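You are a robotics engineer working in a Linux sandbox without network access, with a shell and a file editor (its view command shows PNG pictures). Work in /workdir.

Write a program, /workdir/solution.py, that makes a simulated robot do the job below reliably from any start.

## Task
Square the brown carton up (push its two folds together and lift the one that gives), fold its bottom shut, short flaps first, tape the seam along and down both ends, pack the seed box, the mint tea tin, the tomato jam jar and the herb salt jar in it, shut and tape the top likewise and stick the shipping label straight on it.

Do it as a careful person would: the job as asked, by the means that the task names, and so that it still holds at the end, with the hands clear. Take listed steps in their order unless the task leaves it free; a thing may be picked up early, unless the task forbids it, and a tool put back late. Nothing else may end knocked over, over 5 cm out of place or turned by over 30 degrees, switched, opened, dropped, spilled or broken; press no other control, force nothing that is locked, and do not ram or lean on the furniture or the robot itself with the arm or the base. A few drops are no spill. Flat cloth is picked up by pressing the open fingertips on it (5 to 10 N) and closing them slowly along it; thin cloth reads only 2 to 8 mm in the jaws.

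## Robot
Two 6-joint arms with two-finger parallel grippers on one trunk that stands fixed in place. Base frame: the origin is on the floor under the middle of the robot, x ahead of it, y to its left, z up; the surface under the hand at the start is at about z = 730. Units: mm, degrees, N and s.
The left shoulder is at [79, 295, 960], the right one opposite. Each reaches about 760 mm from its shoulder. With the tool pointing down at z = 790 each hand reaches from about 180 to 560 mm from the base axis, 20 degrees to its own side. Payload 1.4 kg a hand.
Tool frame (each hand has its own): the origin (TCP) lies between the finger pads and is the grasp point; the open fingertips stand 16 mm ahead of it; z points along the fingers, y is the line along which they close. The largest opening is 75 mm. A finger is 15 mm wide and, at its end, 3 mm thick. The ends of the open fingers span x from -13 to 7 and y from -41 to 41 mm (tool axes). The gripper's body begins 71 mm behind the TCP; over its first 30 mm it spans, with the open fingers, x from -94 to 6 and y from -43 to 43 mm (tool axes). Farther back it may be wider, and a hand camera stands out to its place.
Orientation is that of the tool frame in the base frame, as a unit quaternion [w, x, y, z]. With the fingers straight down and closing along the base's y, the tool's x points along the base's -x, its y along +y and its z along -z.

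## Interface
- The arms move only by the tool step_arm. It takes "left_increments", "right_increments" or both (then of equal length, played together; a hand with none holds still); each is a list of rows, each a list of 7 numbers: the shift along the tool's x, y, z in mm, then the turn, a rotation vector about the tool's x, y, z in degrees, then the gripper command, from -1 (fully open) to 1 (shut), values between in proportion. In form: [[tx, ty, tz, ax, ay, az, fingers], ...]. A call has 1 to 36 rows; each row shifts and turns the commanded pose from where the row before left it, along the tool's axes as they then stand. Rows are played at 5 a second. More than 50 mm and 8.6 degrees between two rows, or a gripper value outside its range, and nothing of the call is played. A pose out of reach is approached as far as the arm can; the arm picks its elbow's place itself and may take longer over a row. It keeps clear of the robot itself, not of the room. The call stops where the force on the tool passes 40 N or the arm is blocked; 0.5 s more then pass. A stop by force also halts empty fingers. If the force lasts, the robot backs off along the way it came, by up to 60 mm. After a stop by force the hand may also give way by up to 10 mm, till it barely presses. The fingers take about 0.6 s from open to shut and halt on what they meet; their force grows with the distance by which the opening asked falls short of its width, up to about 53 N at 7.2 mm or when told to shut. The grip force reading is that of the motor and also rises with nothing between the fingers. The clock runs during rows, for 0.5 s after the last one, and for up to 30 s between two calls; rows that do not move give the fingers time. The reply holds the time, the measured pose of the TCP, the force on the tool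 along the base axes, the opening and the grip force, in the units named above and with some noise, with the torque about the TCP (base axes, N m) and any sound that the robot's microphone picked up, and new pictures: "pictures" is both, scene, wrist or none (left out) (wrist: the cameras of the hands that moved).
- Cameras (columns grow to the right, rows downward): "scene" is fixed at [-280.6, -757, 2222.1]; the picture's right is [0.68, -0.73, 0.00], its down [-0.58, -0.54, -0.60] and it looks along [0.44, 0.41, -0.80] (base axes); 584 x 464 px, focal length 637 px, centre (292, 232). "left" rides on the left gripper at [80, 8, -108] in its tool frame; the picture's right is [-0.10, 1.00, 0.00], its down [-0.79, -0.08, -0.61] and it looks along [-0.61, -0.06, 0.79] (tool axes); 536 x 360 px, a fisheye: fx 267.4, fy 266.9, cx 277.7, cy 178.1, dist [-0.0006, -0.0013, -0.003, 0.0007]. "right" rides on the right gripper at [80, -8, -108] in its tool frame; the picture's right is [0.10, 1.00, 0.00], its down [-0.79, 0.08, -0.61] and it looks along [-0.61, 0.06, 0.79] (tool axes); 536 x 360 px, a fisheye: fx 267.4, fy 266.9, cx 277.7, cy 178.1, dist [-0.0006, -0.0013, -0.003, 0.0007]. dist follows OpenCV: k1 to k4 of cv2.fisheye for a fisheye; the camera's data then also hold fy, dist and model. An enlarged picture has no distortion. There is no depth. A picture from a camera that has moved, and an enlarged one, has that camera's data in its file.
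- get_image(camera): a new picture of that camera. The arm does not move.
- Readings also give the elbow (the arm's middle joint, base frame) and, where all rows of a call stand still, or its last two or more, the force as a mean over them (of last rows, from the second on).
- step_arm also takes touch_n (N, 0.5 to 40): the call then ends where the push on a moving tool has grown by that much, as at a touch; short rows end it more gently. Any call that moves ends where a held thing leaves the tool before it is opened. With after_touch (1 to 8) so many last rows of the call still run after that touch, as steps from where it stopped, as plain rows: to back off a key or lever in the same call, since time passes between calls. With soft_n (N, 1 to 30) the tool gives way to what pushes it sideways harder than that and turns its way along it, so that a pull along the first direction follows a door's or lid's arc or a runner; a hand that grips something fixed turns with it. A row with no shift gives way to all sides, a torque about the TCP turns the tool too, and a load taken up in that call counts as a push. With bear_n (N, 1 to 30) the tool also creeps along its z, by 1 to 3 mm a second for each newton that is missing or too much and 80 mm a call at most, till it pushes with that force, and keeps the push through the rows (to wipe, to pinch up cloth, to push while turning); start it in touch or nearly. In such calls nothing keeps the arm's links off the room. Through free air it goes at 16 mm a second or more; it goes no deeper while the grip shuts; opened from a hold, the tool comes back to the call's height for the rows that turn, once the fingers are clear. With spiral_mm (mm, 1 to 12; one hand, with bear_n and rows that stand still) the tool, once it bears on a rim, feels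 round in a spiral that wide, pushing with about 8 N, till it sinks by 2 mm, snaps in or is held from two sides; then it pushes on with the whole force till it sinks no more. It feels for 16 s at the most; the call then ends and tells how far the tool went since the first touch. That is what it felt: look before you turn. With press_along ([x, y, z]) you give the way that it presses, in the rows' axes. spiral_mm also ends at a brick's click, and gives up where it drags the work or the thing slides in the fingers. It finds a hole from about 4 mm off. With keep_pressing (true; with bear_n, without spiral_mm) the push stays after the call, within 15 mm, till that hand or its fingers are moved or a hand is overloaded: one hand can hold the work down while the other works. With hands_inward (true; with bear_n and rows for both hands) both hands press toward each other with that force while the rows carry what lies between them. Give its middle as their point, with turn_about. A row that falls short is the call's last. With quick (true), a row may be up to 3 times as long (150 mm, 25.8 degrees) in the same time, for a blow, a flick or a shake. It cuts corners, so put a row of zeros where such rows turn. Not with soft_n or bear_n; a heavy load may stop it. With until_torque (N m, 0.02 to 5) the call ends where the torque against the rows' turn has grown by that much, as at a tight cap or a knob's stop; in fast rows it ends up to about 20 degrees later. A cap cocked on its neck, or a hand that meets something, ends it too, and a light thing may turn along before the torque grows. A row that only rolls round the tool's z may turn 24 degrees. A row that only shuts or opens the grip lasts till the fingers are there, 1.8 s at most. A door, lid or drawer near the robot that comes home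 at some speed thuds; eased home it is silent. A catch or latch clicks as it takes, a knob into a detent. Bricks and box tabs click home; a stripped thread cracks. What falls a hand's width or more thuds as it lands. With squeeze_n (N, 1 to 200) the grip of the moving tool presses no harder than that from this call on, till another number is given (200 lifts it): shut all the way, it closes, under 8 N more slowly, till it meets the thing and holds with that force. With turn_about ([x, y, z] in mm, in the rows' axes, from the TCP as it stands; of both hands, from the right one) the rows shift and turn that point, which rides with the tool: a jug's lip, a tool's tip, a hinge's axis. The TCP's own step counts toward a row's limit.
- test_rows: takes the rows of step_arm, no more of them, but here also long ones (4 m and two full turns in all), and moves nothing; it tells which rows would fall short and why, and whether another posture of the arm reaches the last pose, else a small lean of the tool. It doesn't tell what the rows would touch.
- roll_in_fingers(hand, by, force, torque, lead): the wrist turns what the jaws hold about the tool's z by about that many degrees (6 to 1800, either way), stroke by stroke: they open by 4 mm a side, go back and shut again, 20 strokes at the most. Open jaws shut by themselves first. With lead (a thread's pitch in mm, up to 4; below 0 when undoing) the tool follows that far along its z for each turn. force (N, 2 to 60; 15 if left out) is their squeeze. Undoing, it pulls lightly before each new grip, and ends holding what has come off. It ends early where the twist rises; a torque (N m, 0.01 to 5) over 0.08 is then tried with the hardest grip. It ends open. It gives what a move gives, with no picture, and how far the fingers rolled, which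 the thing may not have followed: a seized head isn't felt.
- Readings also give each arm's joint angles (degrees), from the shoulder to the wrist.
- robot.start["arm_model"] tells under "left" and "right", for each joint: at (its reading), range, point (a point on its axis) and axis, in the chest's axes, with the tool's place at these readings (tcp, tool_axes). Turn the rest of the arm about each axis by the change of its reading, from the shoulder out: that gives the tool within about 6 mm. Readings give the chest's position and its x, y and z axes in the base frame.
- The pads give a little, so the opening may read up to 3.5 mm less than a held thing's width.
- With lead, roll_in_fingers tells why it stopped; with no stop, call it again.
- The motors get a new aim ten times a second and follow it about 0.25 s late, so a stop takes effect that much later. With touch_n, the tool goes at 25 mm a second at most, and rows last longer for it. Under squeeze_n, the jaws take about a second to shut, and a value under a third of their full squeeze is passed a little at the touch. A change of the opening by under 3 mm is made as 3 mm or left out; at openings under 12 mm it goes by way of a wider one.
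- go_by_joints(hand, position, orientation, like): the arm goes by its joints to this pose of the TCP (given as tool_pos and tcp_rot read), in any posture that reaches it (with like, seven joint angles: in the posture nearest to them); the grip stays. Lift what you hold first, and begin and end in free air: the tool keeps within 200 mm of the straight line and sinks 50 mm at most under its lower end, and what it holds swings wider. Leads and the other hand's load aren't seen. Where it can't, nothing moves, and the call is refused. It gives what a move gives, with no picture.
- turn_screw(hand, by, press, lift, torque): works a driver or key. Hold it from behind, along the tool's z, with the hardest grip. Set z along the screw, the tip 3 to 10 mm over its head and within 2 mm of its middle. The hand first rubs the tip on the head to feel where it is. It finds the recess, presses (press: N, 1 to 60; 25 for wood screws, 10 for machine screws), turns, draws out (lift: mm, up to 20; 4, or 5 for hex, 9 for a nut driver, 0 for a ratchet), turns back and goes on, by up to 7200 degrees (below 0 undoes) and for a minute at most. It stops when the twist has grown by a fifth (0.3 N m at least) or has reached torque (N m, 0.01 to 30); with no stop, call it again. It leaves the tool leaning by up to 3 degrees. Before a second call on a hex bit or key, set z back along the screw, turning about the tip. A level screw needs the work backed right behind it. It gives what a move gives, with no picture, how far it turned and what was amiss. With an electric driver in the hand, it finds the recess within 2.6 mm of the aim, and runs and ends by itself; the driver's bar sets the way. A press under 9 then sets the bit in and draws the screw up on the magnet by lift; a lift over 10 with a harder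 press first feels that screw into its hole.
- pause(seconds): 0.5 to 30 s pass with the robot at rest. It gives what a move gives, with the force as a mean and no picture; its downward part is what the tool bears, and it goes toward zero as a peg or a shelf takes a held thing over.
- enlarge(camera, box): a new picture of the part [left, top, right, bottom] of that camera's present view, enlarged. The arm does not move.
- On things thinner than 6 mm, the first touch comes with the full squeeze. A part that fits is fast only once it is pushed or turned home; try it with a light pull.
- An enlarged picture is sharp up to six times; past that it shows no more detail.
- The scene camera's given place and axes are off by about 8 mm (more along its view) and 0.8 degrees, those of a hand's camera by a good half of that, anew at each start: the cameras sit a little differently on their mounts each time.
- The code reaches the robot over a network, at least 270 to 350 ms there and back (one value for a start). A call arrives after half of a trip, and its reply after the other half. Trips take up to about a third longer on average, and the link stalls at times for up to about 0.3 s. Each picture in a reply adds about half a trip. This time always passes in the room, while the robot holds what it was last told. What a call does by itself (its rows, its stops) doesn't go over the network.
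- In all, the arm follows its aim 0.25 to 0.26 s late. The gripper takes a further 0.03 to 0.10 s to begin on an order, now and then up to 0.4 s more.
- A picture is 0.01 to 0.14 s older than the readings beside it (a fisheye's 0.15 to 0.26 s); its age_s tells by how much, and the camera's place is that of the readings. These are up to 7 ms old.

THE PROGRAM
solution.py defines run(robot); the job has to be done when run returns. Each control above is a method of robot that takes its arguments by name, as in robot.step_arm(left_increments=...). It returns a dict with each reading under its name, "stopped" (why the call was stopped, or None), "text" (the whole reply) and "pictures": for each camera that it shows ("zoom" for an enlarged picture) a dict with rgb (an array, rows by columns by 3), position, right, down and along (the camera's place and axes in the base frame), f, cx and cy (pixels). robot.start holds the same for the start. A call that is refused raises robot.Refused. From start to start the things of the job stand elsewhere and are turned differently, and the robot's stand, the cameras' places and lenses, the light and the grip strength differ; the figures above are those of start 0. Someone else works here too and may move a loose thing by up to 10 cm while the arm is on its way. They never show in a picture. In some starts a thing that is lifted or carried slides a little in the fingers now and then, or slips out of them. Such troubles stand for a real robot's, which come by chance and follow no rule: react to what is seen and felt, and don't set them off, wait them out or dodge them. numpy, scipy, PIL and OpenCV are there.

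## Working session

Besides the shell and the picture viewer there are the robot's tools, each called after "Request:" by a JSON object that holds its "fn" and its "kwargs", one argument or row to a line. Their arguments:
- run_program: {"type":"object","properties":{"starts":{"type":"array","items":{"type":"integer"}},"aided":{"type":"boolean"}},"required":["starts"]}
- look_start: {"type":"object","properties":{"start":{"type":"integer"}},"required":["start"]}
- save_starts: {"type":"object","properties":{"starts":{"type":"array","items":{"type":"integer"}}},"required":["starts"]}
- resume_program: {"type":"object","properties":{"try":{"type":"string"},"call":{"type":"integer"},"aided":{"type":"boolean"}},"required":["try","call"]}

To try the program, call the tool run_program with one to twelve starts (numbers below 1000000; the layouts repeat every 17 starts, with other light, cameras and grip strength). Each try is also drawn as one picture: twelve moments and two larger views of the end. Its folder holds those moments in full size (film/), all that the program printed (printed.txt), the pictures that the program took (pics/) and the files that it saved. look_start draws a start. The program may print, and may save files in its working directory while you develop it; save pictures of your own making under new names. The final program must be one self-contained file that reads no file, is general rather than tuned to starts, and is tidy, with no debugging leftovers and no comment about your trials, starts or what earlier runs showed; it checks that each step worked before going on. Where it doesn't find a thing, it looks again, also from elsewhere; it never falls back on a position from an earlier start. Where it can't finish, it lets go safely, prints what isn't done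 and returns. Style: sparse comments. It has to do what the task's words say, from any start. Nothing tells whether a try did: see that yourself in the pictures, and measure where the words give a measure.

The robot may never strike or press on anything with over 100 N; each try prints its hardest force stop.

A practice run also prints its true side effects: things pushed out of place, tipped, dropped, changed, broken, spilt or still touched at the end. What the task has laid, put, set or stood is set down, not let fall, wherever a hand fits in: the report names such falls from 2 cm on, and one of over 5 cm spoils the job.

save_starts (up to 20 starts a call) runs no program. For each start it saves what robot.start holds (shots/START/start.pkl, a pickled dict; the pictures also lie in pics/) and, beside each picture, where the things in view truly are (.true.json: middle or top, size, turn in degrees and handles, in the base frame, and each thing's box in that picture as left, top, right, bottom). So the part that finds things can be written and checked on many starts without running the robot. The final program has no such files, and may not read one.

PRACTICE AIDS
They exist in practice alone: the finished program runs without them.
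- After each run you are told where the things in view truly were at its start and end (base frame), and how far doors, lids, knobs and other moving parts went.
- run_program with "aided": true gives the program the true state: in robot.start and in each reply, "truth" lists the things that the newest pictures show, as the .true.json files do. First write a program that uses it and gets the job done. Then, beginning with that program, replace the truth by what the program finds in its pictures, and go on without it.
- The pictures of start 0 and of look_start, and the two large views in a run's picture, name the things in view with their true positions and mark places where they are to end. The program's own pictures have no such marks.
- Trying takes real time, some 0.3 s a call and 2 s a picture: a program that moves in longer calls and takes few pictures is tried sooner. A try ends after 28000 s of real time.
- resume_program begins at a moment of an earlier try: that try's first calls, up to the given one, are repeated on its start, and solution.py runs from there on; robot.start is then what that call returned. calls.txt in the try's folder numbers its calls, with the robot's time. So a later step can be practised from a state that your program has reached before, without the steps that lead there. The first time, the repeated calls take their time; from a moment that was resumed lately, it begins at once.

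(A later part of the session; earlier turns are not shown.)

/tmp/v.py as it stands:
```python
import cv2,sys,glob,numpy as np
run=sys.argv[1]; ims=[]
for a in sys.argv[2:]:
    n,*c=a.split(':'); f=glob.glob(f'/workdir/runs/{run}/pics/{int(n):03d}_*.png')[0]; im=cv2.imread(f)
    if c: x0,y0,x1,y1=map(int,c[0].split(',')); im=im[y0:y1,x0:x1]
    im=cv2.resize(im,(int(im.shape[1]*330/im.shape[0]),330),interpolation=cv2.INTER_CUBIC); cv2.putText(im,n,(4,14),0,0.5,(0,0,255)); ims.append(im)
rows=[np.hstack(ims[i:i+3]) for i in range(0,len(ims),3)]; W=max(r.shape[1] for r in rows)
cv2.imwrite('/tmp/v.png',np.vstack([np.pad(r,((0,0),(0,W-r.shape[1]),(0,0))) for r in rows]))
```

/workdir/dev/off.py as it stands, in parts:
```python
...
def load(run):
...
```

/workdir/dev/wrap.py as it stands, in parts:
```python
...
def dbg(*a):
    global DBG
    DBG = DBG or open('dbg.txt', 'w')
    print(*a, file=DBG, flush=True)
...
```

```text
truly, parts that move: brown carton left bottom flap turns from 90 (shut) to 0 (open) degrees: 0 at the start, 0 to 107.2 on the way, 89.7 at the end; brown carton left wall turns from 90 (shut) to 0 (open) degrees: 2 at the start, 2 to 135 on the way, 92.2 at the end; brown carton front bottom flap turns from 90 (shut) to 0 (open) degrees: 0 at the start, -0.5 to 90.3 on the way, 90 at the end; brown carton left top flap turns from 90 (shut) to 0 (open) degrees: 0 at the start, 0 to 98.2 on the way, 89.8 at the end; brown carton front top flap turns from 90 (shut) to 0 (open) degrees: 0 at the start, -9.4 to 90.3 on the way, 90.1 at the end; brown carton back bottom flap turns from 90 (shut) to 0 (open) degrees: 0 at the start, -17.5 to 90.3 on the way, 90 at the end; brown carton back wall turns from 90 (shut) to 0 (open) degrees: 178 at the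 start, 45 to 178 on the way, 87.8 at the end; brown carton right bottom flap turns from 90 (shut) to 0 (open) degrees: -0 at the start, -0 to 111.2 on the way, 89.7 at the end
0:0 1:140 2:262 Mishap: stopped in row 10 (left hand): the held thing left the tool; the commanded pose is now the measured one
3:378 4:546 5:730 6:815 7:1067 8:1232 9:1412 10:1412 END
t1552 real 3825 cpu 231

start 30: the program ran to its end; ended at 1122 s after 397 calls; force stops 0; side effects: none; picture: runs/067_start30/film.png
truly, at the start (base frame, mm): brown carton middle [255.0, -105.0, 732.0], turned -61.0 degrees; seed box middle [259.0, 257.0, 745.0], turned -159.0 degrees; brown carton inside top [216.0, -127.0, 813.0], turned -61.0 degrees; mint tea tin middle [322.0, 99.0, 762.0], turned -31.0 degrees; tomato jam jar middle [213.0, 96.0, 761.0], turned -127.0 degrees; herb salt jar middle [389.0, 279.0, 759.0], turned 81.0 degrees; shipping label middle [452.0, 113.0, 805.0], turned -80.0 degrees; brown carton left wall middle [238.0, -74.0, 738.0], turned to 2.0 degrees (shut 90.0, open 0.0); brown carton back wall middle [333.0, -245.0, 741.0], turned to 178.0 degrees (shut 90.0, open 0.0); brown carton front top flap middle [335.0, -61.0, 732.0], turned to 0.0 degrees (shut 90.0, open 0.0); brown carton left top flap middle [315.0, -32.0, 738.0], turned to 0.0 degrees (shut 90.0, open 0.0); brown carton back top flap middle [412.0, -201.0, 741.0], turned to 0.0 degrees (shut 90.0, open 0.0); brown carton front bottom flap middle [175.0, -149.0, 732.0], turned to 0.0 degrees (shut 90.0, open 0.0); brown carton left bottom flap middle [162.0, -117.0, 738.0], turned to 0.0 degrees (shut 90.0, open 0.0); brown carton back bottom flap middle [253.0, -289.0, 741.0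], turned to 0.0 degrees (shut 90.0, open 0.0); brown carton right bottom flap middle [273.0, -318.0, 735.0], turned to -0.0 degrees (shut 90.0, open 0.0)
truly, at the end (base frame, mm): brown carton middle [470.0, -134.0, 782.0], turned -76.0 degrees; seed box middle [259.0, 257.0, 745.0], turned -159.0 degrees; mint tea tin middle [328.0, 151.0, 762.0], turned 62.0 degrees; tomato jam jar middle [213.0, 96.0, 761.0], turned -127.0 degrees; herb salt jar middle [389.0, 279.0, 759.0], turned 81.0 degrees; shipping label middle [452.0, 114.0, 805.0], turned -80.0 degrees; brown carton right top flap middle [418.0, -267.0, 870.0], turned to 0.0 degrees (shut 90.0, open 0.0); brown carton back top flap middle [310.0, -173.0, 874.0], turned to -1.4 degrees (shut 90.0, open 0.0); brown carton right wall middle [418.0, -267.0, 782.0], turned to 90.1 degrees (shut 90.0, open 0.0); brown carton back wall middle [311.0, -173.0, 782.0], turned to 89.9 degrees (shut 90.0, open 0.0); brown carton front top flap middle [471.0, -134.0, 874.0], turned to -1.5 degrees (shut 90.0, open 0.0); red tape gun middle [338.0, -534.0, 759.0], turned 20.0 degrees; brown carton right bottom flap middle [409.0, -227.0, 735.0], turned to 89.8 degrees (shut 90.0, open 0.0); brown carton left top flap middle [362.0, -40.0, 870.0], turned to -0.0 degrees (shut 90.0, open 0.0); wooden tray middle [330.0, 546.0, 747.0], turned -90.0 degrees; brown carton back bottom flap middle [350.0, -163.0, 732.0], turned to 90.0 degrees (shut 90.0, open 0.0)
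truly, parts that move: brown carton left wall turns from 90 (shut) to 0 (open) degrees: 2 at the start, 2 to 135 on the way, 90.1 at the end; brown carton back wall turns from 90 (shut) to 0 (open) degrees: 178 at the start, 45 to 178 on the way, 89.9 at the end; brown carton front top flap turns from 90 (shut) to 0 (open) degrees: 0 at the start, -10.4 to 1.5 on the way, -1.5 at the end; brown carton left top flap turns from 90 (shut) to 0 (open) degrees: 0 at the start, 0 to 0 on the way, -0 at the end; brown carton back top flap turns from 90 (shut) to 0 (open) degrees: 0 at the start, -9.1 to 2.7 on the way, -1.4 at the end; brown carton front bottom flap turns from 90 (shut) to 0 (open) degrees: 0 at the start, -32.3 to 90.3 on the way, 90.1 at the end; brown carton left bottom flap turns from 90 (shut) to 0 (open) degrees: 0 at the start, 0 to 107.7 on the way, 89.8 at the end; brown carton back bottom flap turns from 90 (shut) to 0 (open) degrees: 0 at the start, -17.7 to 90.3 on the way, 90 at the end
0:0 1:144 2:302 3:354 4:488 5:652 6:732 Traceback (most recent call last):
  File "solution.py", line 2252, in develop
    step()
    ~~~~^^
  File "solution.py", line 1819, in fill
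    self.pack()
    ~~~~~~~~~^^
  File "solution.py", line 1561, in pack
    self.bring(name, choose)
    ~~~~~~~~~~^^^^^^^^^^^^^^
  File "solution.py", line 1513, in bring
    raise Trouble(f'the {name} could not be moved')
<run_path>.Trouble: the seed box could not be moved

t1122 real 2726 cpu 213

start 31: the program ran to its end; ended at 1768 s after 568 calls; force stops 0; side effects: none; picture: runs/067_start31/film.png
truly, at the start (base frame, mm): brown carton middle [336.0, -209.0, 732.0], turned -87.0 degrees; seed box middle [361.0, -15.0, 745.0], turned 95.0 degrees; brown carton inside top [291.0, -211.0, 813.0], turned -87.0 degrees; mint tea tin middle [433.0, 245.0, 762.0], turned 111.0 degrees; tomato jam jar middle [306.0, 180.0, 761.0], turned -75.0 degrees; herb salt jar middle [379.0, 111.0, 759.0], turned -87.0 degrees; shipping label middle [526.0, 102.0, 805.0], turned -70.0 degrees; brown carton left wall middle [334.0, -174.0, 738.0], turned to 2.0 degrees (shut 90.0, open 0.0); brown carton left bottom flap middle [246.0, -179.0, 738.0], turned to 0.0 degrees (shut 90.0, open 0.0); brown carton front bottom flap middle [245.0, -214.0, 732.0], turned to 0.0 degrees (shut 90.0, open 0.0); brown carton left top flap middle [421.0, -168.0, 738.0], turned to 0.0 degrees (shut 90.0, open 0.0); label feeder middle [550.0, 111.0, 767.0], turned -70.0 degrees; brown carton front top flap middle [427.0, -203.0, 732.0], turned to 0.0 degrees (shut 90.0, open 0.0); brown carton back wall middle [345.0, -368.0, 741.0], turned to 178.0 degrees (shut 90.0, open 0.0); brown carton back bottom flap middle [254.0, -374.0, 741.0], turned to 0.0 degrees (shut 90.0, open 0.0); brown carton back top flap middle [436.0, -363.0, 741.0], turned to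 0.0 degrees (shut 90.0, open 0.0)
truly, at the end (base frame, mm): brown carton middle [565.0, -129.0, 782.0], turned -60.0 degrees; shipping label middle [460.0, -182.0, 835.0], turned -151.0 degrees; brown carton back top flap middle [456.0, -185.0, 833.0], turned to 89.9 degrees (shut 90.0, open 0.0); brown carton back wall middle [420.0, -206.0, 782.0], turned to 88.2 degrees (shut 90.0, open 0.0); brown carton right top flap middle [532.0, -233.0, 829.0], turned to 89.8 degrees (shut 90.0, open 0.0); wooden tray middle [430.0, 496.0, 747.0], turned -90.0 degrees; brown carton left top flap middle [454.0, -102.0, 829.0], turned to 89.8 degrees (shut 90.0, open 0.0); brown carton front top flap middle [530.0, -149.0, 833.0], turned to 90.1 degrees (shut 90.0, open 0.0); brown carton right wall middle [551.0, -269.0, 782.0], turned to 91.8 degrees (shut 90.0, open 0.0); brown carton back bottom flap middle [456.0, -185.0, 732.0], turned to 90.0 degrees (shut 90.0, open 0.0); brown carton left wall middle [435.0, -66.0, 782.0], turned to 91.8 degrees (shut 90.0, open 0.0); red tape gun middle [462.0, -621.0, 759.0], turned -5.0 degrees; label feeder middle [551.0, 111.0, 767.0], turned -70.0 degrees
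truly, parts that move: brown carton left wall turns from 90 (shut) to 0 (open) degrees: 2 at the start, 2 to 135 on the way, 91.8 at the end; brown carton left bottom flap turns from 90 (shut) to 0 (open) degrees: 0 at the start, 0 to 112.3 on the way, 89.7 at the end; brown carton front bottom flap turns from 90 (shut) to 0 (open) degrees: 0 at the start, -6.8 to 90.3 on the way, 90 at the end; brown carton left top flap turns from 90 (shut) to 0 (open) degrees: 0 at the start, 0 to 101.5 on the way, 89.8 at the end; brown carton front top flap turns from 90 (shut) to 0 (open) degrees: 0 at the start, -10.8 to 90.3 on the way, 90.1 at the end; brown carton back wall turns from 90 (shut) to 0 (open) degrees: 178 at the start, 45 to 178 on the way, 88.2 at the end; brown carton back bottom flap turns from 90 (shut) to 0 (open) degrees: 0 at the start, -18.6 to 90.3 on the way, 90 at the end; brown carton back top flap turns from 90 (shut) to 0 (open) degrees: 0 at the start, -10.2 to 90.1 on the way, 89.9 at the end
0:0 1:179 2:298 3:358 4:571 5:887 6:965 7:1307 8:1459 9:1618 10:1641 END
t1768 real 4502 cpu 218

start 33: the program ran to its end; ended at 918 s after 272 calls; force stops 0; side effects: none; picture: runs/067_start33/film.png
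truly, at the start (base frame, mm): brown carton middle [335.0, -155.0, 732.0], turned -100.0 degrees; seed box middle [397.0, 40.0, 745.0], turned -79.0 degrees; brown carton inside top [291.0, -147.0, 813.0], turned -100.0 degrees; mint tea tin middle [289.0, 199.0, 762.0], turned -176.0 degrees; tomato jam jar middle [238.0, 22.0, 761.0], turned -75.0 degrees; herb salt jar middle [362.0, 141.0, 759.0], turned 8.0 degrees; shipping label middle [506.0, 190.0, 805.0], turned -104.0 degrees; brown carton left wall middle [341.0, -121.0, 738.0], turned to 2.0 degrees (shut 90.0, open 0.0); brown carton left bottom flap middle [255.0, -105.0, 738.0], turned to 0.0 degrees (shut 90.0, open 0.0); brown carton front bottom flap middle [245.0, -139.0, 732.0], turned to 0.0 degrees (shut 90.0, open 0.0); label feeder middle [531.0, 183.0, 767.0], turned -104.0 degrees; brown carton back wall middle [306.0, -312.0, 741.0], turned to 178.0 degrees (shut 90.0, open 0.0); brown carton back bottom flap middle [216.0, -296.0, 741.0], turned to 0.0 degrees (shut 90.0, open 0.0); brown carton left top flap middle [427.0, -136.0, 738.0], turned to 0.0 degrees (shut 90.0, open 0.0); brown carton front top flap middle [425.0, -172.0, 732.0], turned to 0.0 degrees (shut 90.0, open 0.0); brown carton back top flap middle [396.0, -329.0, 741.0], turned to 0.0 degrees (shut 90.0, open 0.0)
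truly, at the end (base frame, mm): brown carton middle [368.0, -174.0, 861.0], turned -89.0 degrees; seed box middle [390.0, 337.0, 745.0], turned 56.0 degrees; brown carton inside top [450.0, -172.0, 906.0], turned -89.0 degrees; mint tea tin middle [289.0, 199.0, 762.0], turned -176.0 degrees; tomato jam jar middle [238.0, 22.0, 761.0], turned -75.0 degrees; herb salt jar middle [362.0, 141.0, 759.0], turned 8.0 degrees; shipping label middle [506.0, 190.0, 805.0], turned -104.0 degrees; brown carton front bottom flap middle [387.0, -173.0, 948.0], turned to 28.5 degrees (shut 90.0, open 0.0); brown carton right bottom flap middle [451.0, -247.0, 911.0], turned to 86.6 degrees (shut 90.0, open 0.0); brown carton right wall middle [453.0, -288.0, 861.0], turned to 90.7 degrees (shut 90.0, open 0.0); brown carton back bottom flap middle [500.0, -169.0, 938.0], turned to 50.9 degrees (shut 90.0, open 0.0); brown carton right top flap middle [452.0, -288.0, 774.0], turned to 0.1 degrees (shut 90.0, open 0.0); brown carton left bottom flap middle [449.0, -95.0, 910.0], turned to 87.8 degrees (shut 90.0, open 0.0); brown carton front top flap middle [368.0, -174.0, 770.0], turned to 0.4 degrees (shut 90.0, open 0.0); brown carton back wall middle [532.0, -168.0, 861.0], turned to 89.3 degrees (shut 90.0, open 0.0); brown carton left wall middle [447.0, -54.0, 861.0], turned to 90.7 degrees (shut 90.0, open 0.0)
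truly, parts that move: brown carton left wall turns from 90 (shut) to 0 (open) degrees: 2 at the start, 2 to 135 on the way, 90.7 at the end; brown carton left bottom flap turns from 90 (shut) to 0 (open) degrees: 0 at the start, 0 to 110.5 on the way, 87.8 at the end; brown carton front bottom flap turns from 90 (shut) to 0 (open) degrees: 0 at the start, -0.3 to 54.9 on the way, 28.5 at the end; brown carton back wall turns from 90 (shut) to 0 (open) degrees: 178 at the start, 45 to 178 on the way, 89.3 at the end; brown carton back bottom flap turns from 90 (shut) to 0 (open) degrees: 0 at the start, -18 to 90 on the way, 50.9 at the end; brown carton left top flap turns from 90 (shut) to 0 (open) degrees: 0 at the start, 0 to 0 on the way, -0 at the end; brown carton front top flap turns from 90 (shut) to 0 (open) degrees: 0 at the start, -1.2 to 1.6 on the way, 0.4 at the end; brown carton back top flap turns from 90 (shut) to 0 (open) degrees: 0 at the start, 0 to 9.7 on the way, 1.2 at the end
0:0 1:150 2:268 3:329 Mishap: the fingers missed the flap
Mishap: the fingers missed the flap
Mishap: the fingers missed the flap
Mishap: the fingers missed the flap
Mishap: the fingers missed the flap
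Mishap: the fingers missed the flap
Mishap: the fingers missed the flap
Traceback (most recent call last):
  File "solution.py", line 2252, in develop
    step()
    ~~~~^^
  File "solution.py", line 1763, in fold_shut
    raise Trouble('the flaps do not stay folded')
<run_path>.Trouble: the flaps do not stay folded

t917 real 2211 cpu 141
```

```bash
cd /workdir && ls runs | tail -14; for s in 17 18 19 20 21 22 24 26 27 30 31 33; do echo "== $s: $(grep -h 'TAPE' runs/067_start$s/dbg.txt | tr '\n' ' ')"; grep -h '!!\|ANCHOR' runs/067_start$s/dbg.txt | cut -c1-110 | head -20; done; sort -k2 -n /tmp/mon.txt | tail -2
```

```text
065_start13
066_start8
067_start17
067_start18
067_start19
067_start20
067_start21
067_start22
067_start24
067_start26
067_start27
067_start30
067_start31
067_start33
== 17: TAPE (True, True, True) TAPE (True, True, True) 
ANCHOR right False
ANCHOR right True
== 18: TAPE (True, True, True) TAPE (True, True, True) 
== 19: TAPE (True, True, True) TAPE (True, True, True) 
ANCHOR right True
ANCHOR right True
!! stopped in row 13 (right hand): the force on the tool passed its limit at 58 N (the readings are from after
ANCHOR left True
!! stopped in row 1 (left hand): the force on the tool passed its limit at 41 N (the readings are from after t
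ANCHOR left True
!! stopped in row 1 (left hand): the force on the tool passed its limit at 40 N (the readings are from after t
ANCHOR left True
!! stopped in row 1 (left hand): the force on the tool passed its limit at 40 N (the readings are from after t
== 20: TAPE (True, True, True) TAPE (True, True, True) 
ANCHOR right True
ANCHOR right False
!! stopped in row 1 (right hand): the held thing left the tool; the commanded pose is now the measured one
ANCHOR right True
== 21: TAPE (True, True, True) TAPE (True, True, True) 
== 22: TAPE (True, True, True) TAPE (True, True, True) 
== 24: TAPE (True, True, True) TAPE (True, True, True) 
ANCHOR right True
!! stopped in row 6 (right hand): the held thing left the tool; the commanded pose is now the measured one
ANCHOR left False
ANCHOR left True
== 26: TAPE (True, True, True) 
ANCHOR right True
!! stopped in row 15 (right hand): the held thing left the tool; the commanded pose is now the measured one
== 27: TAPE (True, True, True) TAPE (True, True, True) 
ANCHOR left True
!! stopped in row 10 (left hand): the held thing left the tool; the commanded pose is now the measured one
== 30: TAPE (True, True, True) 
ANCHOR left True
ANCHOR right False
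ANCHOR right True
ANCHOR right False
ANCHOR right True
ANCHOR right False
ANCHOR right True
ANCHOR right False
ANCHOR right True
ANCHOR right False
ANCHOR right True
ANCHOR right False
ANCHOR right True
ANCHOR right False
ANCHOR right True
ANCHOR right False
ANCHOR right True
ANCHOR right False
ANCHOR right True
ANCHOR right False
== 31: TAPE (True, True, False) TAPE (True, True, True) TAPE (True, True, True) 
ANCHOR left True
== 33: 
ANCHOR right True
20:39 2001 11.77
20:41 2004 12.25
```

```bash
cd /workdir && cat src/j_tape.py src/k_job.py
```

```text
# ---------------------------------------------------------------- tape

GUN_WEIGHT, GUN_CENTRE, HANDLE = 4.5, vec(10, 0, 29), vec(0, 22, 34)


def gun_grip(tilt):
    """The grip for moving the gun about on the table, with the camera towards the handle's end."""
    return pose((-70, -17, 27), pointing(0, tilt))


def gun_reach(grip_of, options, *frames):
    return Reach('right', lambda _, o: [shifted(G @ grip_of(o), up * Z) for G in frames for up in (0, 80)], options, 50)


class Taping(Building):
    def gun_frame(self):
        return frame(*self.known['gun'].place) @ self.known['gun'].parts[0].T

    def take_gun(self, grip):
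        """Grip the gun where it lies; False if it is not where it was taken to be."""
        G = self.gun_frame()
        self.travel('right', shifted(G @ grip, 85 * Z), 60, hold=2)
        self.find_again('gun', self.glance(corners_of(self.things['gun']), ['right']), 'right')
        if max(np.divide(gap(G, self.gun_frame()), (20, 10))) > 1:
            return False
        G = self.gun_frame()
        self.move(right=[shifted(G @ grip, 40 * Z), G @ grip], mm=15, hold=2)
        self.jaws('right', 45, 35, 27, 20, 10, 0, squeeze_n=200)
        del self.things['gun']
        self.grip = grip
        self.right.load, self.right.carried = [(GUN_WEIGHT * Z, apply(inv(grip), GUN_CENTRE))], balls_at(inv(grip), GUN_BALLS)
        self.check_handle()
        return True

    def check_handle(self):
        self.check_grip('right', abs(self.grip[:3, 1]) @ HANDLE)

    def put_gun(self, G, opening):
        T = G @ self.grip
        self.move(right=shifted(T, 12 * Z), mm=15, hold=1)
        self.move(right=T, mm=5, hold=1)
        self.check_handle()
        self.right.release()
        self.move(right=T, hold=1)
        self.jaws('right', opening)
        return T

    def lay_gun(self, place):
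        T = self.put_gun(frame(*place), 55)
        self.note('gun', Seen(GUN, vec(*place), 1))
        self.move(right=shifted(T, 85 * Z), mm=18)

    def roll_gun(self):
        """Set a fallen gun down so far rolled that it tips a quarter turn towards its proper side."""
        G, parts = self.gun_frame(), self.obstacles('gun') + [UNDER]
        down = np.round(-G[2, :3])
        P = resting(GUN, rot(X, -102) @ rot(Z, -21) if down[2] else rot(X, -42 * down[1]))[0].T
        holds = [pose((-60, -17, 28), axes(down, s * X) @ rot(Y, t)) for t in (0, 15, -15) for s in (1, -1)]
        holds = [grip for grip in holds if clearance(balls_at(grip, hand_balls(40)), GUN[1:]) > 3]
        picks = [(self.ease(gun_reach(lambda g: g, [grip], G), None, parts)[0], grip) for grip in holds]
        middle, best = apply(frame(*self.gun_home), 0 * Z), (-np.inf,)
        for place in grid(middle[0] + np.arange(-40, 81, 40), middle[1] + np.arange(-40, 81, 40), range(0, 360, 20)):
            F = frame(*place) @ P
            balls = balls_at(F, GUN_BALLS)
            room = min((clearance(balls, parts[:-1]) - 45) / 3, (balls[:, 0].min() - self.edge - 25) / 3)
            for easy, grip in picks:
                if min(room, easy) > best[0]:
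                    way = lambda *_: [F @ grip, shifted(F @ grip, 60 * Z), F @ grip @ pose(-70 * Z)]
                    best = max(best, (min(room, easy, self.ease(Reach('right', way, opening=70), None, parts, best[0])[0]), F, grip), key=lambda b: b[0])
        _, F, grip = best
        if self.take_gun(grip):
            self.rise('right', by=60, mm=12)
            self.travel('right', shifted(F @ grip, 60 * Z), speed=0.7)
            T = self.put_gun(F, 70)
            self.move(right=[T @ pose(-70 * Z), shifted(T @ pose(-70 * Z), 60 * Z)], mm=8)
            self.look_for_gun(apply(F, GUN_CENTRE))

    def look_for_gun(self, place):
        self.things['gun'] = placed([cylinder(160, (0, 110), None)], frame(*place[:2], 0))
        spots = around(place, 150, 50) + 20 * Z
        self.seek('gun', self.look('right', spots, 3, (300, 420)) + [self.overview(spots)], True)

    def shift_gun(self, place):
        G, goal = frame(*self.known['gun'].place), frame(*place)
        grip = gun_grip(self.ease(gun_reach(gun_grip, (0, 12, 24, 34), G, goal), None, self.obstacles('gun'))[1])
        if self.take_gun(grip):
            self.gun_rest = place
            self.move(right=shifted(self.right.now(), 15 * Z), mm=8)
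            self.lay_gun(place)

    def ready_place(self):
        """Where the gun has to lie to be taken with the camera towards its roller, as taping needs."""
        here, parts, best = self.known['gun'].place, self.obstacles('gun'), (-np.inf, None)
        G = frame(*here)
        places = [planar(shifted(G @ frame(-20, 0, wrap(yaw - here[2]), 0) @ pose(20 * X), (dx, dy, 0)))
                  for dx, dy, yaw in grid(range(-150, 91, 30), range(-60, 121, 30), range(0, 81, 8))]
        for place in [here] + sorted(places, key=lambda p: distance(p, here)):
            cost, F = distance(place, here) / 80 + 3 * (place is not here), frame(*place)
            least = min(AMPLE, clearance(balls_at(F, GUN_BALLS), parts) / 3, (place[0] - self.edge - 75) / 3, (place[1] - self.gun_home[1] + 45) / 3)
            for reach in (gun_reach(lambda _: GUN_GRIP, [0], F), gun_reach(gun_grip, (0, 12, 24, 34), F))[:1 + (place is not here)]:
                if least - cost > best[0]:
                    least = min(least, self.ease(reach, None, parts, best[0] + cost)[0])
            best = max(best, (least - cost, place), key=lambda b: b[0])
        return best[1]

    def with_gun(self, action):
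        """Repeat the action until it reports success, picking the gun up again if it falls."""
        for _ in range(12):
            if 'gun' not in self.things and not len(self.right.carried):
                place = apply(self.right.now() @ inv(self.grip), GUN_CENTRE)
                self.jaws('right', 60, hold=1)
                self.rise('right', by=max(TABLE + 170 - self.tip('right')[2], 20))
                self.look_for_gun(place)
            if self.attempt(action if self.known['gun'].parts is GUN or len(self.right.carried) else self.roll_gun):
                return
        raise Trouble('the tape gun could not be handled')

    def fetch_gun(self):
        if not len(self.right.carried):
            place = self.ready_place()
            if distance(place, self.known['gun'].place) > 1:
                return self.shift_gun(place)
            if not self.take_gun(GUN_GRIP):
                return False
            self.gun_rest = self.known['gun'].place
            self.move(right=shifted(self.right.now(), 50 * Z), mm=12)
        if self.grip is not GUN_GRIP:
            return not self.return_gun()
        self.travel('right', roller_at(self.crease_frame(), -185, -35, 115), hold=3, speed=0.7)
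        self.check_handle()
        return True

    def return_gun(self):
        if len(self.right.carried):
            self.travel('right', shifted(frame(*self.gun_rest) @ self.grip, 50 * Z), speed=0.7)
            self.lay_gun(self.gun_rest)
        return True

    def gun_back_home(self):
        self.return_gun()
        off = np.subtract(self.known['gun'].place, self.gun_home)
        if np.linalg.norm(off[:2]) < 20 and abs(wrap(off[2])) < 10:
            return True
        self.shift_gun(self.gun_home)
        self.find_again('gun', self.glance(corners_of(self.things['gun']), ['right']), 'right')

    def tape_sounds(self):
        """Since the last call: a rip for each piece of tape that was laid, a snap where the strip ended."""
        sounds, self.heard = [s for s in self.heard if s in ('rip', 'snap')], []
        return sounds

    def lay_tape(self):
        """One strip, up the right end, along the seam and down the left end; tells for each if the tape was heard to run there."""
        C = self.crease_frame()
        tilt, way = self.option(BRIDGING, C), self.option(PINNING, C)
        roller = lambda y, z, slope, along=0, down=0: roller_at(C, y, z, slope, (along, -down), self.grip)
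        reached = lambda: apply(inv(C), self.tip('right', apply(inv(self.grip), ROLLER)))[1:] - (0, CARD)
        self.travel('left', bridge(C, 75, tilt), 75)
        self.move(left=[bridge(C, 45, tilt), bridge(C, 22, tilt, 3)], mm=8)
        self.move(left=[bridge(C, 10, tilt, 10), bridge(C, 0, tilt, 21)], mm=6, hold=2, openings={'left': (70, 64, 58, 52, 46, 40)})
        self.move(right=roller(-150, -58, 120), mm=15, deg=4, hold=1)
        self.move(right=[roller(-130.5, -58, 120), roller(-130.5, -58, 120, 6.5)], mm=5, hold=2)
        self.tape_sounds()
        self.move(right=[roller(-130.5, -30, 118, 6.5), roller(-130.5, -10, 114, 6.5)], mm=7, deg=4, hold=2)
        wall, right_end = reached()[0], self.tape_sounds()[-1:] == ['rip']
        # The soft wrist springs forward as the roller clears the edge, so it is set down again where it left the card.
        for z in range(-3, 22, 4):
            self.move(right=roller(-130.5, z, 110, 6), mm=5, hold=1)
            if reached()[0] > wall + 12:
                break
        landing = max(reached()[0] - 13, -113)
        self.move(right=[roller(landing, 13, 106), roller(landing, 12, 106, 0, 9)], mm=8, deg=4, hold=2)
        self.move(right=[roller(y, 12, 85, 0, 9) for y in (-60, -30)], mm=7, deg=3, hold=2)
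        self.move(left=[bridge(C, 0, tilt), bridge(C, 45, tilt)], mm=12)
        self.move(left=corner_pin(C, 40, way), openings={'left': [0]})
        self.move(left=[corner_pin(C, 8, way), corner_pin(C, -2, way)], mm=8, hold=2)
        self.move(left=corner_pin(C, self.tip('left')[2] - C[2, 3] - CARD - 2, way, 15), mm=8, hold=1)
        self.move(right=[roller(35, 12, 70, 0, 9), roller(90, 11, 42, 0, 8)], mm=10, deg=4, hold=2)
        lag, level = reached() - (90, 0)
        for y in range(110, 160, 6):
            self.move(right=roller(y - lag, min(level, 12) + 3, 39, 0, 6), mm=6, hold=2)
            if reached()[1] < level - 5:
                break
        self.move(right=[roller(max(reached()[0], 132), -11, 39, 0, 2), roller(130, -11, 39, -7, 1)], mm=7, hold=2)
        seam = self.tape_sounds()
        for force in (7, 10):
            self.move(right=[roller(130, -11, 39, -force, 1), roller(130, -58, 39, -force, 1)], mm=5, hold=2)
            left_end = self.tape_sounds()
            if left_end:
                break
        for slope in (54, 60, 66):
            self.move(right=roller(130, -58, slope, -6, 1), mm=5, deg=4, hold=2)
            if 'snap' in self.tape_sounds():
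                break
        self.move(right=[roller(162, -50, slope), roller(162, 40, 75)], mm=15, deg=4)
        self.move(right=roller(-190, 45, 110), left=[corner_pin(C, 30, way), corner_pin(C, 70, way)])
        return right_end, len(seam) >= 7 and 'snap' not in seam, left_end[:1] == ['rip']

    def tape(self):
        covered = np.zeros(3, bool)
        for _ in range(3):
            self.settle(TAPING)
            self.park('left')
            self.with_gun(self.fetch_gun)
            covered |= self.attempt(self.lay_tape) or False
            self.park('left')
            self.with_gun(self.return_gun)
            shut = self.locate_standing(self.box, SHUT, TENT, hands=['right'])[[4, 6]].min() > 75
            if shut and covered.all():
                return
        if not (shut or covered.all()):
            raise Trouble('the tape does not hold')
        print('The tape may have a gap.')


# ---------------------------------------------------------------- the label, and the whole job

LABEL_ARC = ((18, 55), (9, 35), (3, 15), (0, 2))


def label_pin(F, up, azimuth, force=0):
    return touch(F, (42, 0, up), pointing(azimuth, 20), vec(7, 0, 16), (0, 0, -force))


class Job(Taping):
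    def __init__(self, robot):
        super().__init__(robot)
        self.packed = {}

    def get_ready(self):
        self.survey()
        self.box, self.gun_home = np.r_[self.known['carton'].place, 2], self.known['gun'].place
        self.clear_room()

    def take_label(self, tilt):
        """Pinch the label's free end and lift it off the feeder; True if it has left the feeder."""
        for _ in range(3):
            old = self.known['label']
            self.travel('left', label_pinch(frame(*old.place, TABLE + 75), tilt, -60, 60), 30, hold=2)
            views = [self.view('left')]
            found = fit(at(LABEL), old.place, views, (15, 15, 12), (18, 8, 3), 6, 'dark')
            if found.quality > 0.5 and found.points > 20 and distance(found.values, old.place) < 25:
                break
            self.seek('label', self.look('left', around(old.place, 140, 35) + 75 * Z, 2))
        F = frame(*found.values, TABLE + 75)
        self.move(left=label_pinch(F, tilt, -35, 5), hold=1)
        self.move(left=label_pinch(F, tilt), mm=8, hold=2)
        self.jaws('left', 0, hold=4, squeeze_n=200)
        self.move(left=label_pinch(F, tilt, 0, 40), mm=5)
        self.move(left=label_pinch(F, tilt, 0, 125), mm=10, hold=1)
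        bed = apply(F, grid((10, 25, 40), (-20, 0, 20), [0]))
        return not np.nan_to_num(share(self.glance(bed, ()), 'dark', bed), nan=1).mean() < 0.15

    def lay_label(self, P, tilt):
        azimuth = self.option(Reach('right', lambda _, a: [label_pin(P, 50, a), label_pin(P, 0, a, 8)], (120, 90, 150, 60)), None)
        self.move(left=label_pinch(P, tilt, 18, 100), hold=3)
        self.move(left=[label_pinch(P, tilt, *k) for k in LABEL_ARC], mm=4, hold=2)
        self.travel('right', label_pin(P, 50, azimuth), 0)
        self.move(right=[label_pin(P, 0, azimuth), label_pin(P, 0, azimuth, 10)], mm=8, hold=1)
        self.move(left=label_pinch(P, tilt, 0, 7), hold=3, openings={'left': [10]})
        self.move(left=label_pinch(P, tilt, -25, 8), mm=4, hold=1)
        self.move(left=label_pinch(P, tilt, -45, 40), mm=8)
        self.move(right=label_pin(P, 70, azimuth), mm=12)
        self.park('right')
        self.move(left=label_press(P, -48, 25), openings={'left': [50]})
        for x in (-48, -20, 10, 45):
            self.move(left=[label_press(P, x, 12), label_press(P, x, 0), label_press(P, x, 0, 8), label_press(P, x, 0), label_press(P, x, 12)], mm=6)
        self.rise('left')

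    def stick_label(self):
        F = frame(*self.known['label'].place, TABLE + 75)
        taking = Reach('left', lambda F, tilt: [label_pinch(F, tilt, -35, 5), label_pinch(F, tilt)], opening=30)
        self.settle(LABELLING._replace(free=self.filled_by(taking, F, 63)), leeway=1)
        self.park('right')
        side, tilt = self.option(SEATING, self.crease_frame())
        if not any(self.attempt(self.take_label, tilt) for _ in range(3)):
            raise Trouble('the label does not come off its feeder')
        P = label_seat(self.crease_frame(), side)
        self.attempt(self.lay_label, P, tilt)
        self.park(*SIDE, clear_of=corners_of(self.things['carton']))
        face = lambda v: placed(LABEL, frame(*v, P[2, 3] - 75))
        views = self.glance(corners_of(face(planar(P)))) + self.look('left', corners_of(face(planar(P))))
        found = fit(face, planar(P), views, (15, 15, 12), (18, 8, 3), 6, 'card tape')
        if found.quality < 0.4 or abs(wrap(found.values[2] - planar(P)[2])) > 10:
            raise Trouble('the label does not lie straight')

    def let_go(self):
        for action in (self.return_gun, partial(self.park, 'left'), partial(self.park, 'right')):
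            with suppress(Trouble):
                self.attempt(action)

    def steps(self):
        return [
            ('find the things and make room', self.get_ready),
            ('square the carton up', self.square_up),
            ('stand it bottom up', self.stand_up),
            ('fold the bottom shut', self.fold_shut),
            ('tape the bottom', self.tape),
            ('turn the carton upright', self.turn_over),
            ('pack the items', self.fill),
            ('fold the top shut', self.fold_shut),
            ('tape the top', self.tape),
            ('put the tape gun back', partial(self.with_gun, self.gun_back_home)),
            ('stick the label on', self.stick_label),
        ]


def run(robot):
    job = Job(robot)
    steps = job.steps()
    try:
        while steps:
            steps[0][1]()
            del steps[0]
    except Exception as trouble:
        print(f'Stopped: {trouble}. Not done: {", ".join(what for what, _ in steps)}.')
    job.let_go()
```

```bash
cd /workdir && ls runs/067_start17 runs/067_start17/film; ls runs/067_start17/pics | wc -l; cat dev/v.py dev/d.sh; grep -n "pic \|=====" runs/067_start17/dbg.txt
```

```text
runs/067_start17:
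calls.txt
dbg.txt
film
film.png
log.pkl
pics
printed.txt
snaps.pkl
solution.py
start.pkl

runs/067_start17/film:
00_0s.png
01_46s.png
02_89s.png
03_164s.png
04_281s.png
05_394s.png
06_498s.png
07_697s.png
08_967s.png
09_1198s.png
10_1403s.png
11_1596s.png
204
# v.py RUN n[:x0,y0,x1,y1] ... : the first picture at or after call n of log.pkl -> /tmp/v.png
import cv2,sys,pickle,numpy as np
ims=[]
for a in sys.argv[1:]:
    if '_start' in a: L=pickle.load(open(f'/workdir/runs/{a}/log.pkl','rb'))[1]; continue
    n,*c=a.split(':'); n=int(n); n+=(n<0)*(len(L)+1)
    while not L[n-1][2].get('pictures'): n+=1
    im=list(L[n-1][2]['pictures'].values())[0]['rgb']; im=np.ascontiguousarray((cv2.imdecode(np.frombuffer(im,np.uint8),1) if isinstance(im,bytes) else np.asarray(im,np.uint8))[...,::-1])
    if c: x0,y0,x1,y1=map(int,c[0].split(',')); im=im[y0:y1,x0:x1]
    im=cv2.resize(im,(int(im.shape[1]*300/im.shape[0]),300),interpolation=cv2.INTER_AREA if im.shape[0]>300 else cv2.INTER_CUBIC); cv2.putText(im,str(n),(4,14),0,0.5,(0,0,255)); ims.append(im)
rows=[np.hstack(ims[i:i+3]) for i in range(0,len(ims),3)]; W=max(r.shape[1] for r in rows)
cv2.imwrite('/tmp/v.png',np.vstack([np.pad(r,((0,0),(0,W-r.shape[1]),(0,0))) for r in rows]))
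# d.sh RUN FROM_STEP [TO_STEP] [grep -v pattern]
sed -n "/^===== $2 /,/^===== ${3:-99} /p" /workdir/runs/$1/dbg.txt | grep -v "travel:${4:+\|$4}" | sed -E 's/<[a-z_]+:[0-9]*//g; s/<[a-z_]*//g; s/ hand out of reach, approached as far as the arm can//; s/ front\([-0-9,]*\)//' | cut -c1-${W:-150}
1:===== 0 find the things and make room call 0
40:===== 1 square the carton up call 45
62:===== 2 stand it bottom up call 65
83:===== 3 fold the bottom shut call 82
131:===== 4 tape the bottom call 121
220:===== 5 turn the carton upright call 185
290:===== 6 pack the items call 233
433:===== 7 fold the top shut call 362
497:===== 8 tape the top call 409
579:===== 9 put the tape gun back call 464
592:===== 10 stick the label on call 476
622:      pic 510 end left
625:      pic 513 end right
```

View /workdir/runs/067_start17/film.png

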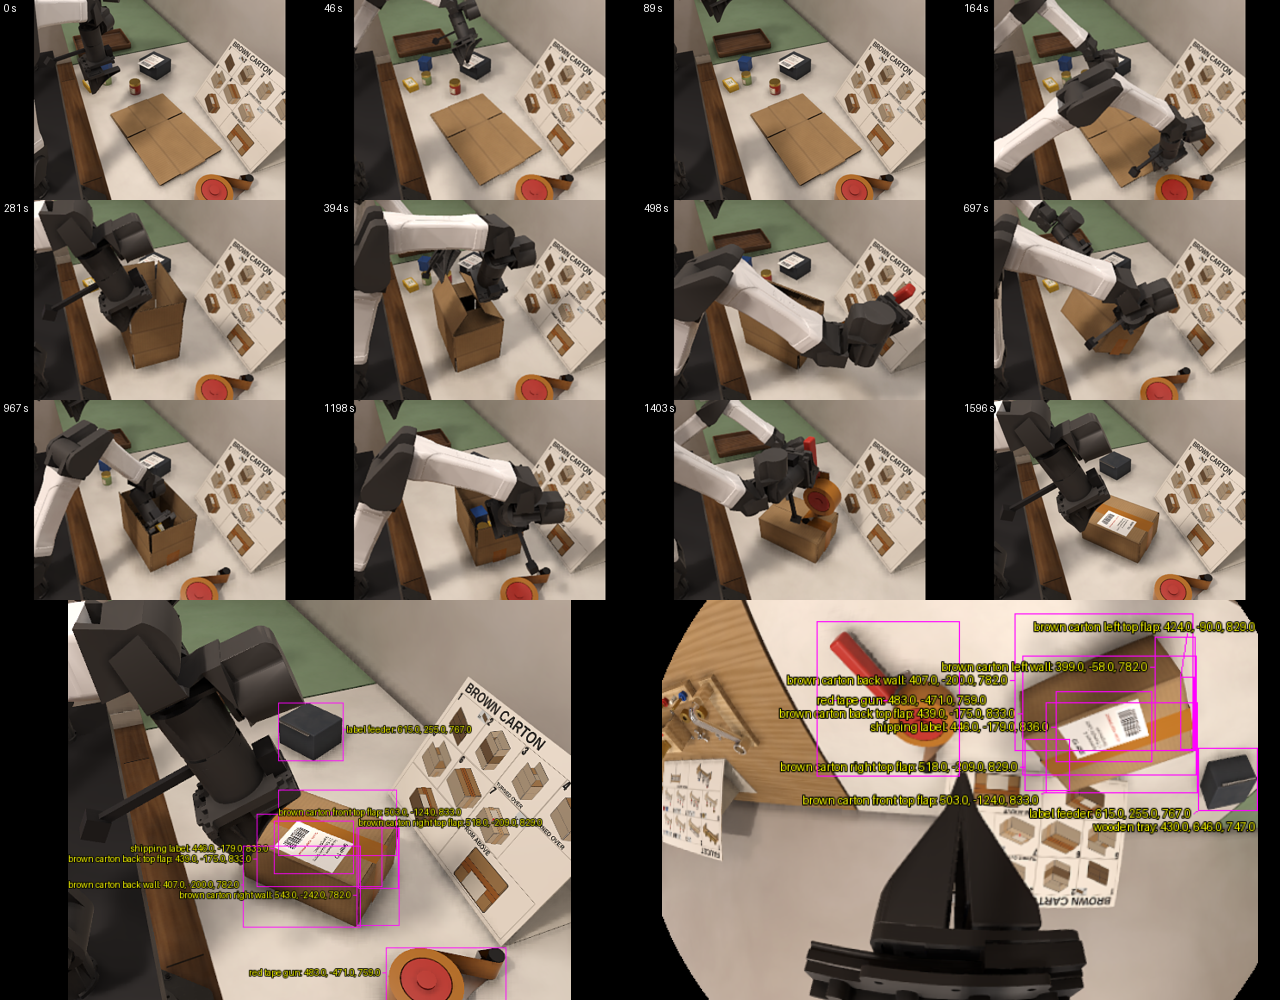

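```bash
cd /workdir && cat > dev/sheet2.py <<'E'
# sheet2.py BATCH S1 S2 ..: per try a row: taped bottom, packed box, taped top, label, two ends -> /tmp/v.png
import cv2,sys,pickle,re,numpy as np
H=190
def pic(L,n):
    p=list(L[n][2]['pictures'].items())[0]; im=cv2.imdecode(np.frombuffer(p[1]['rgb'],np.uint8),1)[...,::-1]
    if p[0]!='zoom': im=im[10:290,110:450]
    return np.ascontiguousarray(cv2.resize(im,(int(H*1.22),H),interpolation=cv2.INTER_AREA))
rows=[]
for s in sys.argv[2:]:
    run=f'/workdir/runs/{sys.argv[1]}_start{s}'; L=pickle.load(open(run+'/log.pkl','rb'))[1]
    at={int(m[0]):int(m[1]) for m in re.findall(r'===== (\d+) .* call (\d+)',open(run+'/dbg.txt').read())}
    def last(k,zoom=True,back=0):
        if k not in at: return None
        ns=[n for n in range(at[k],at.get(k+1,len(L))) if L[n][2]['pictures'] and ('zoom' in L[n][2]['pictures'])==zoom]
        return ns[-1-back] if len(ns)>back else None
    def first(k,zoom=True):
        if k not in at: return None
        ns=[n for n in range(at[k],at.get(k+1,len(L))) if L[n][2]['pictures'] and ('zoom' in L[n][2]['pictures'])==zoom]
        return ns[0] if ns else None
    ns=[last(4),last(6),last(8),last(10),last(10,False,1),last(10,False,0)]
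    ims=[pic(L,n) if n is not None else np.zeros((H,int(H*1.22),3),np.uint8) for n in ns]
    for im,n in zip(ims,ns): cv2.putText(im,f'{s}:{n and n+1}',(3,12),0,0.45,(0,0,255))
    rows.append(np.hstack(ims))
cv2.imwrite('/tmp/v.png',np.vstack(rows))
E
python3 dev/sheet2.py 067 17 18 20 21 22 24
```

```text
(no output)
```

View /tmp/v.png

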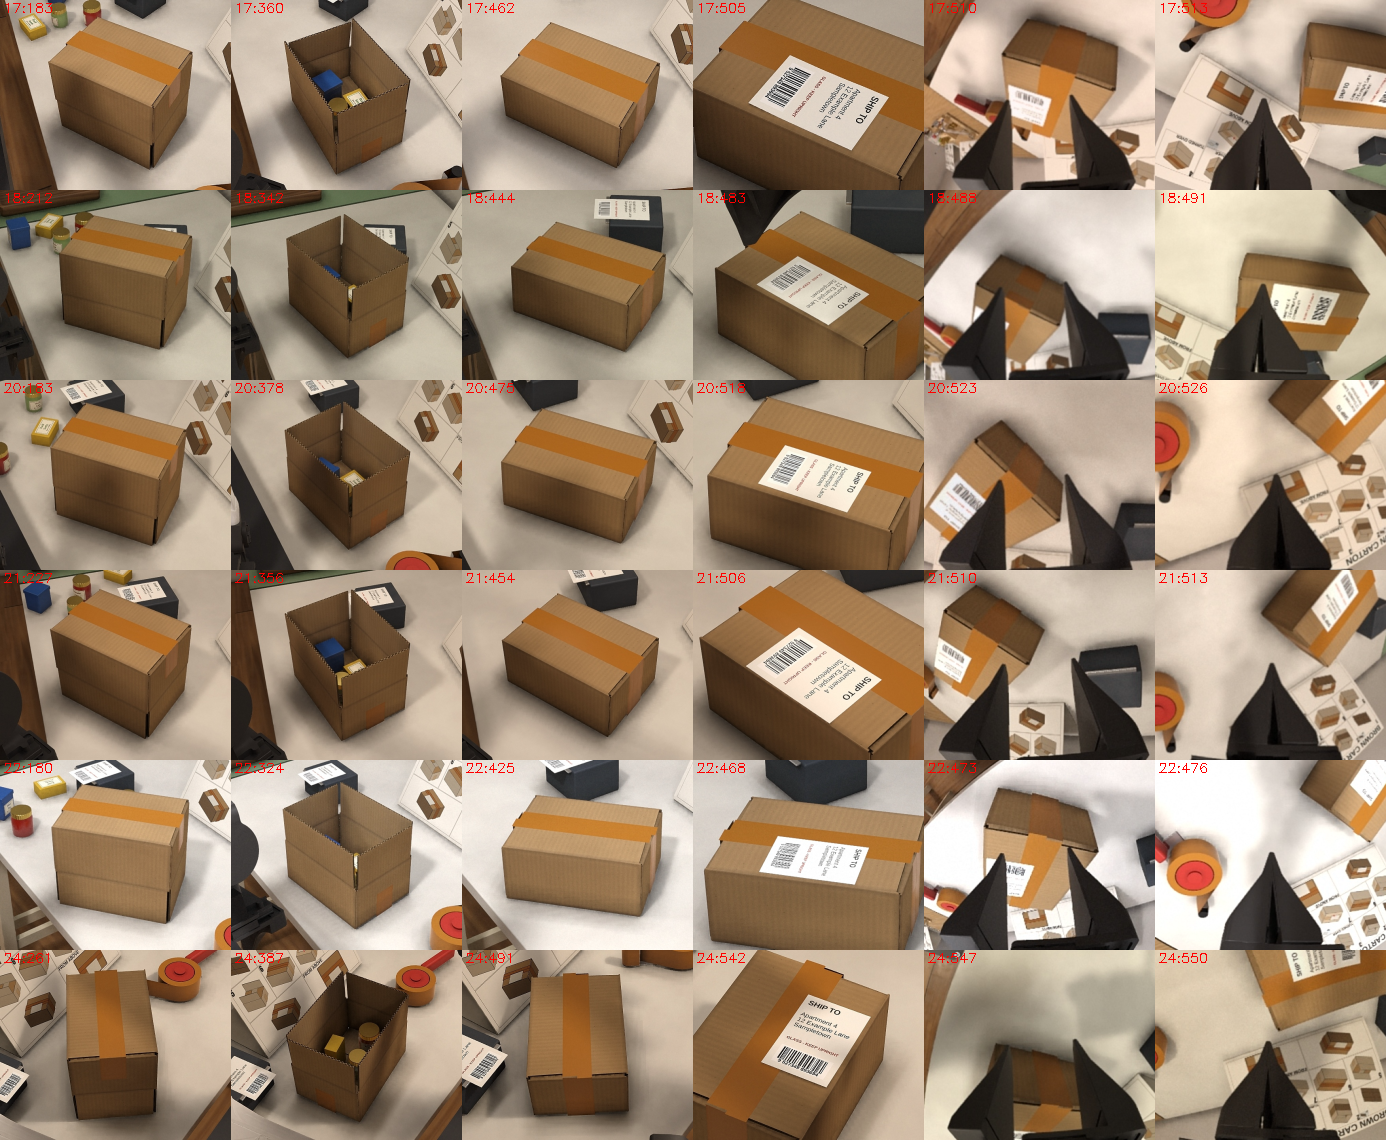

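```bash
cd /workdir && python3 dev/sheet2.py 067 19 26 27 30 31 && cp /tmp/v.png /tmp/v2.png && python3 dev/v.py 067_start24 261 387 491 067_start17 360 067_start21 356 067_start22 468
```

```text
(no output)
```

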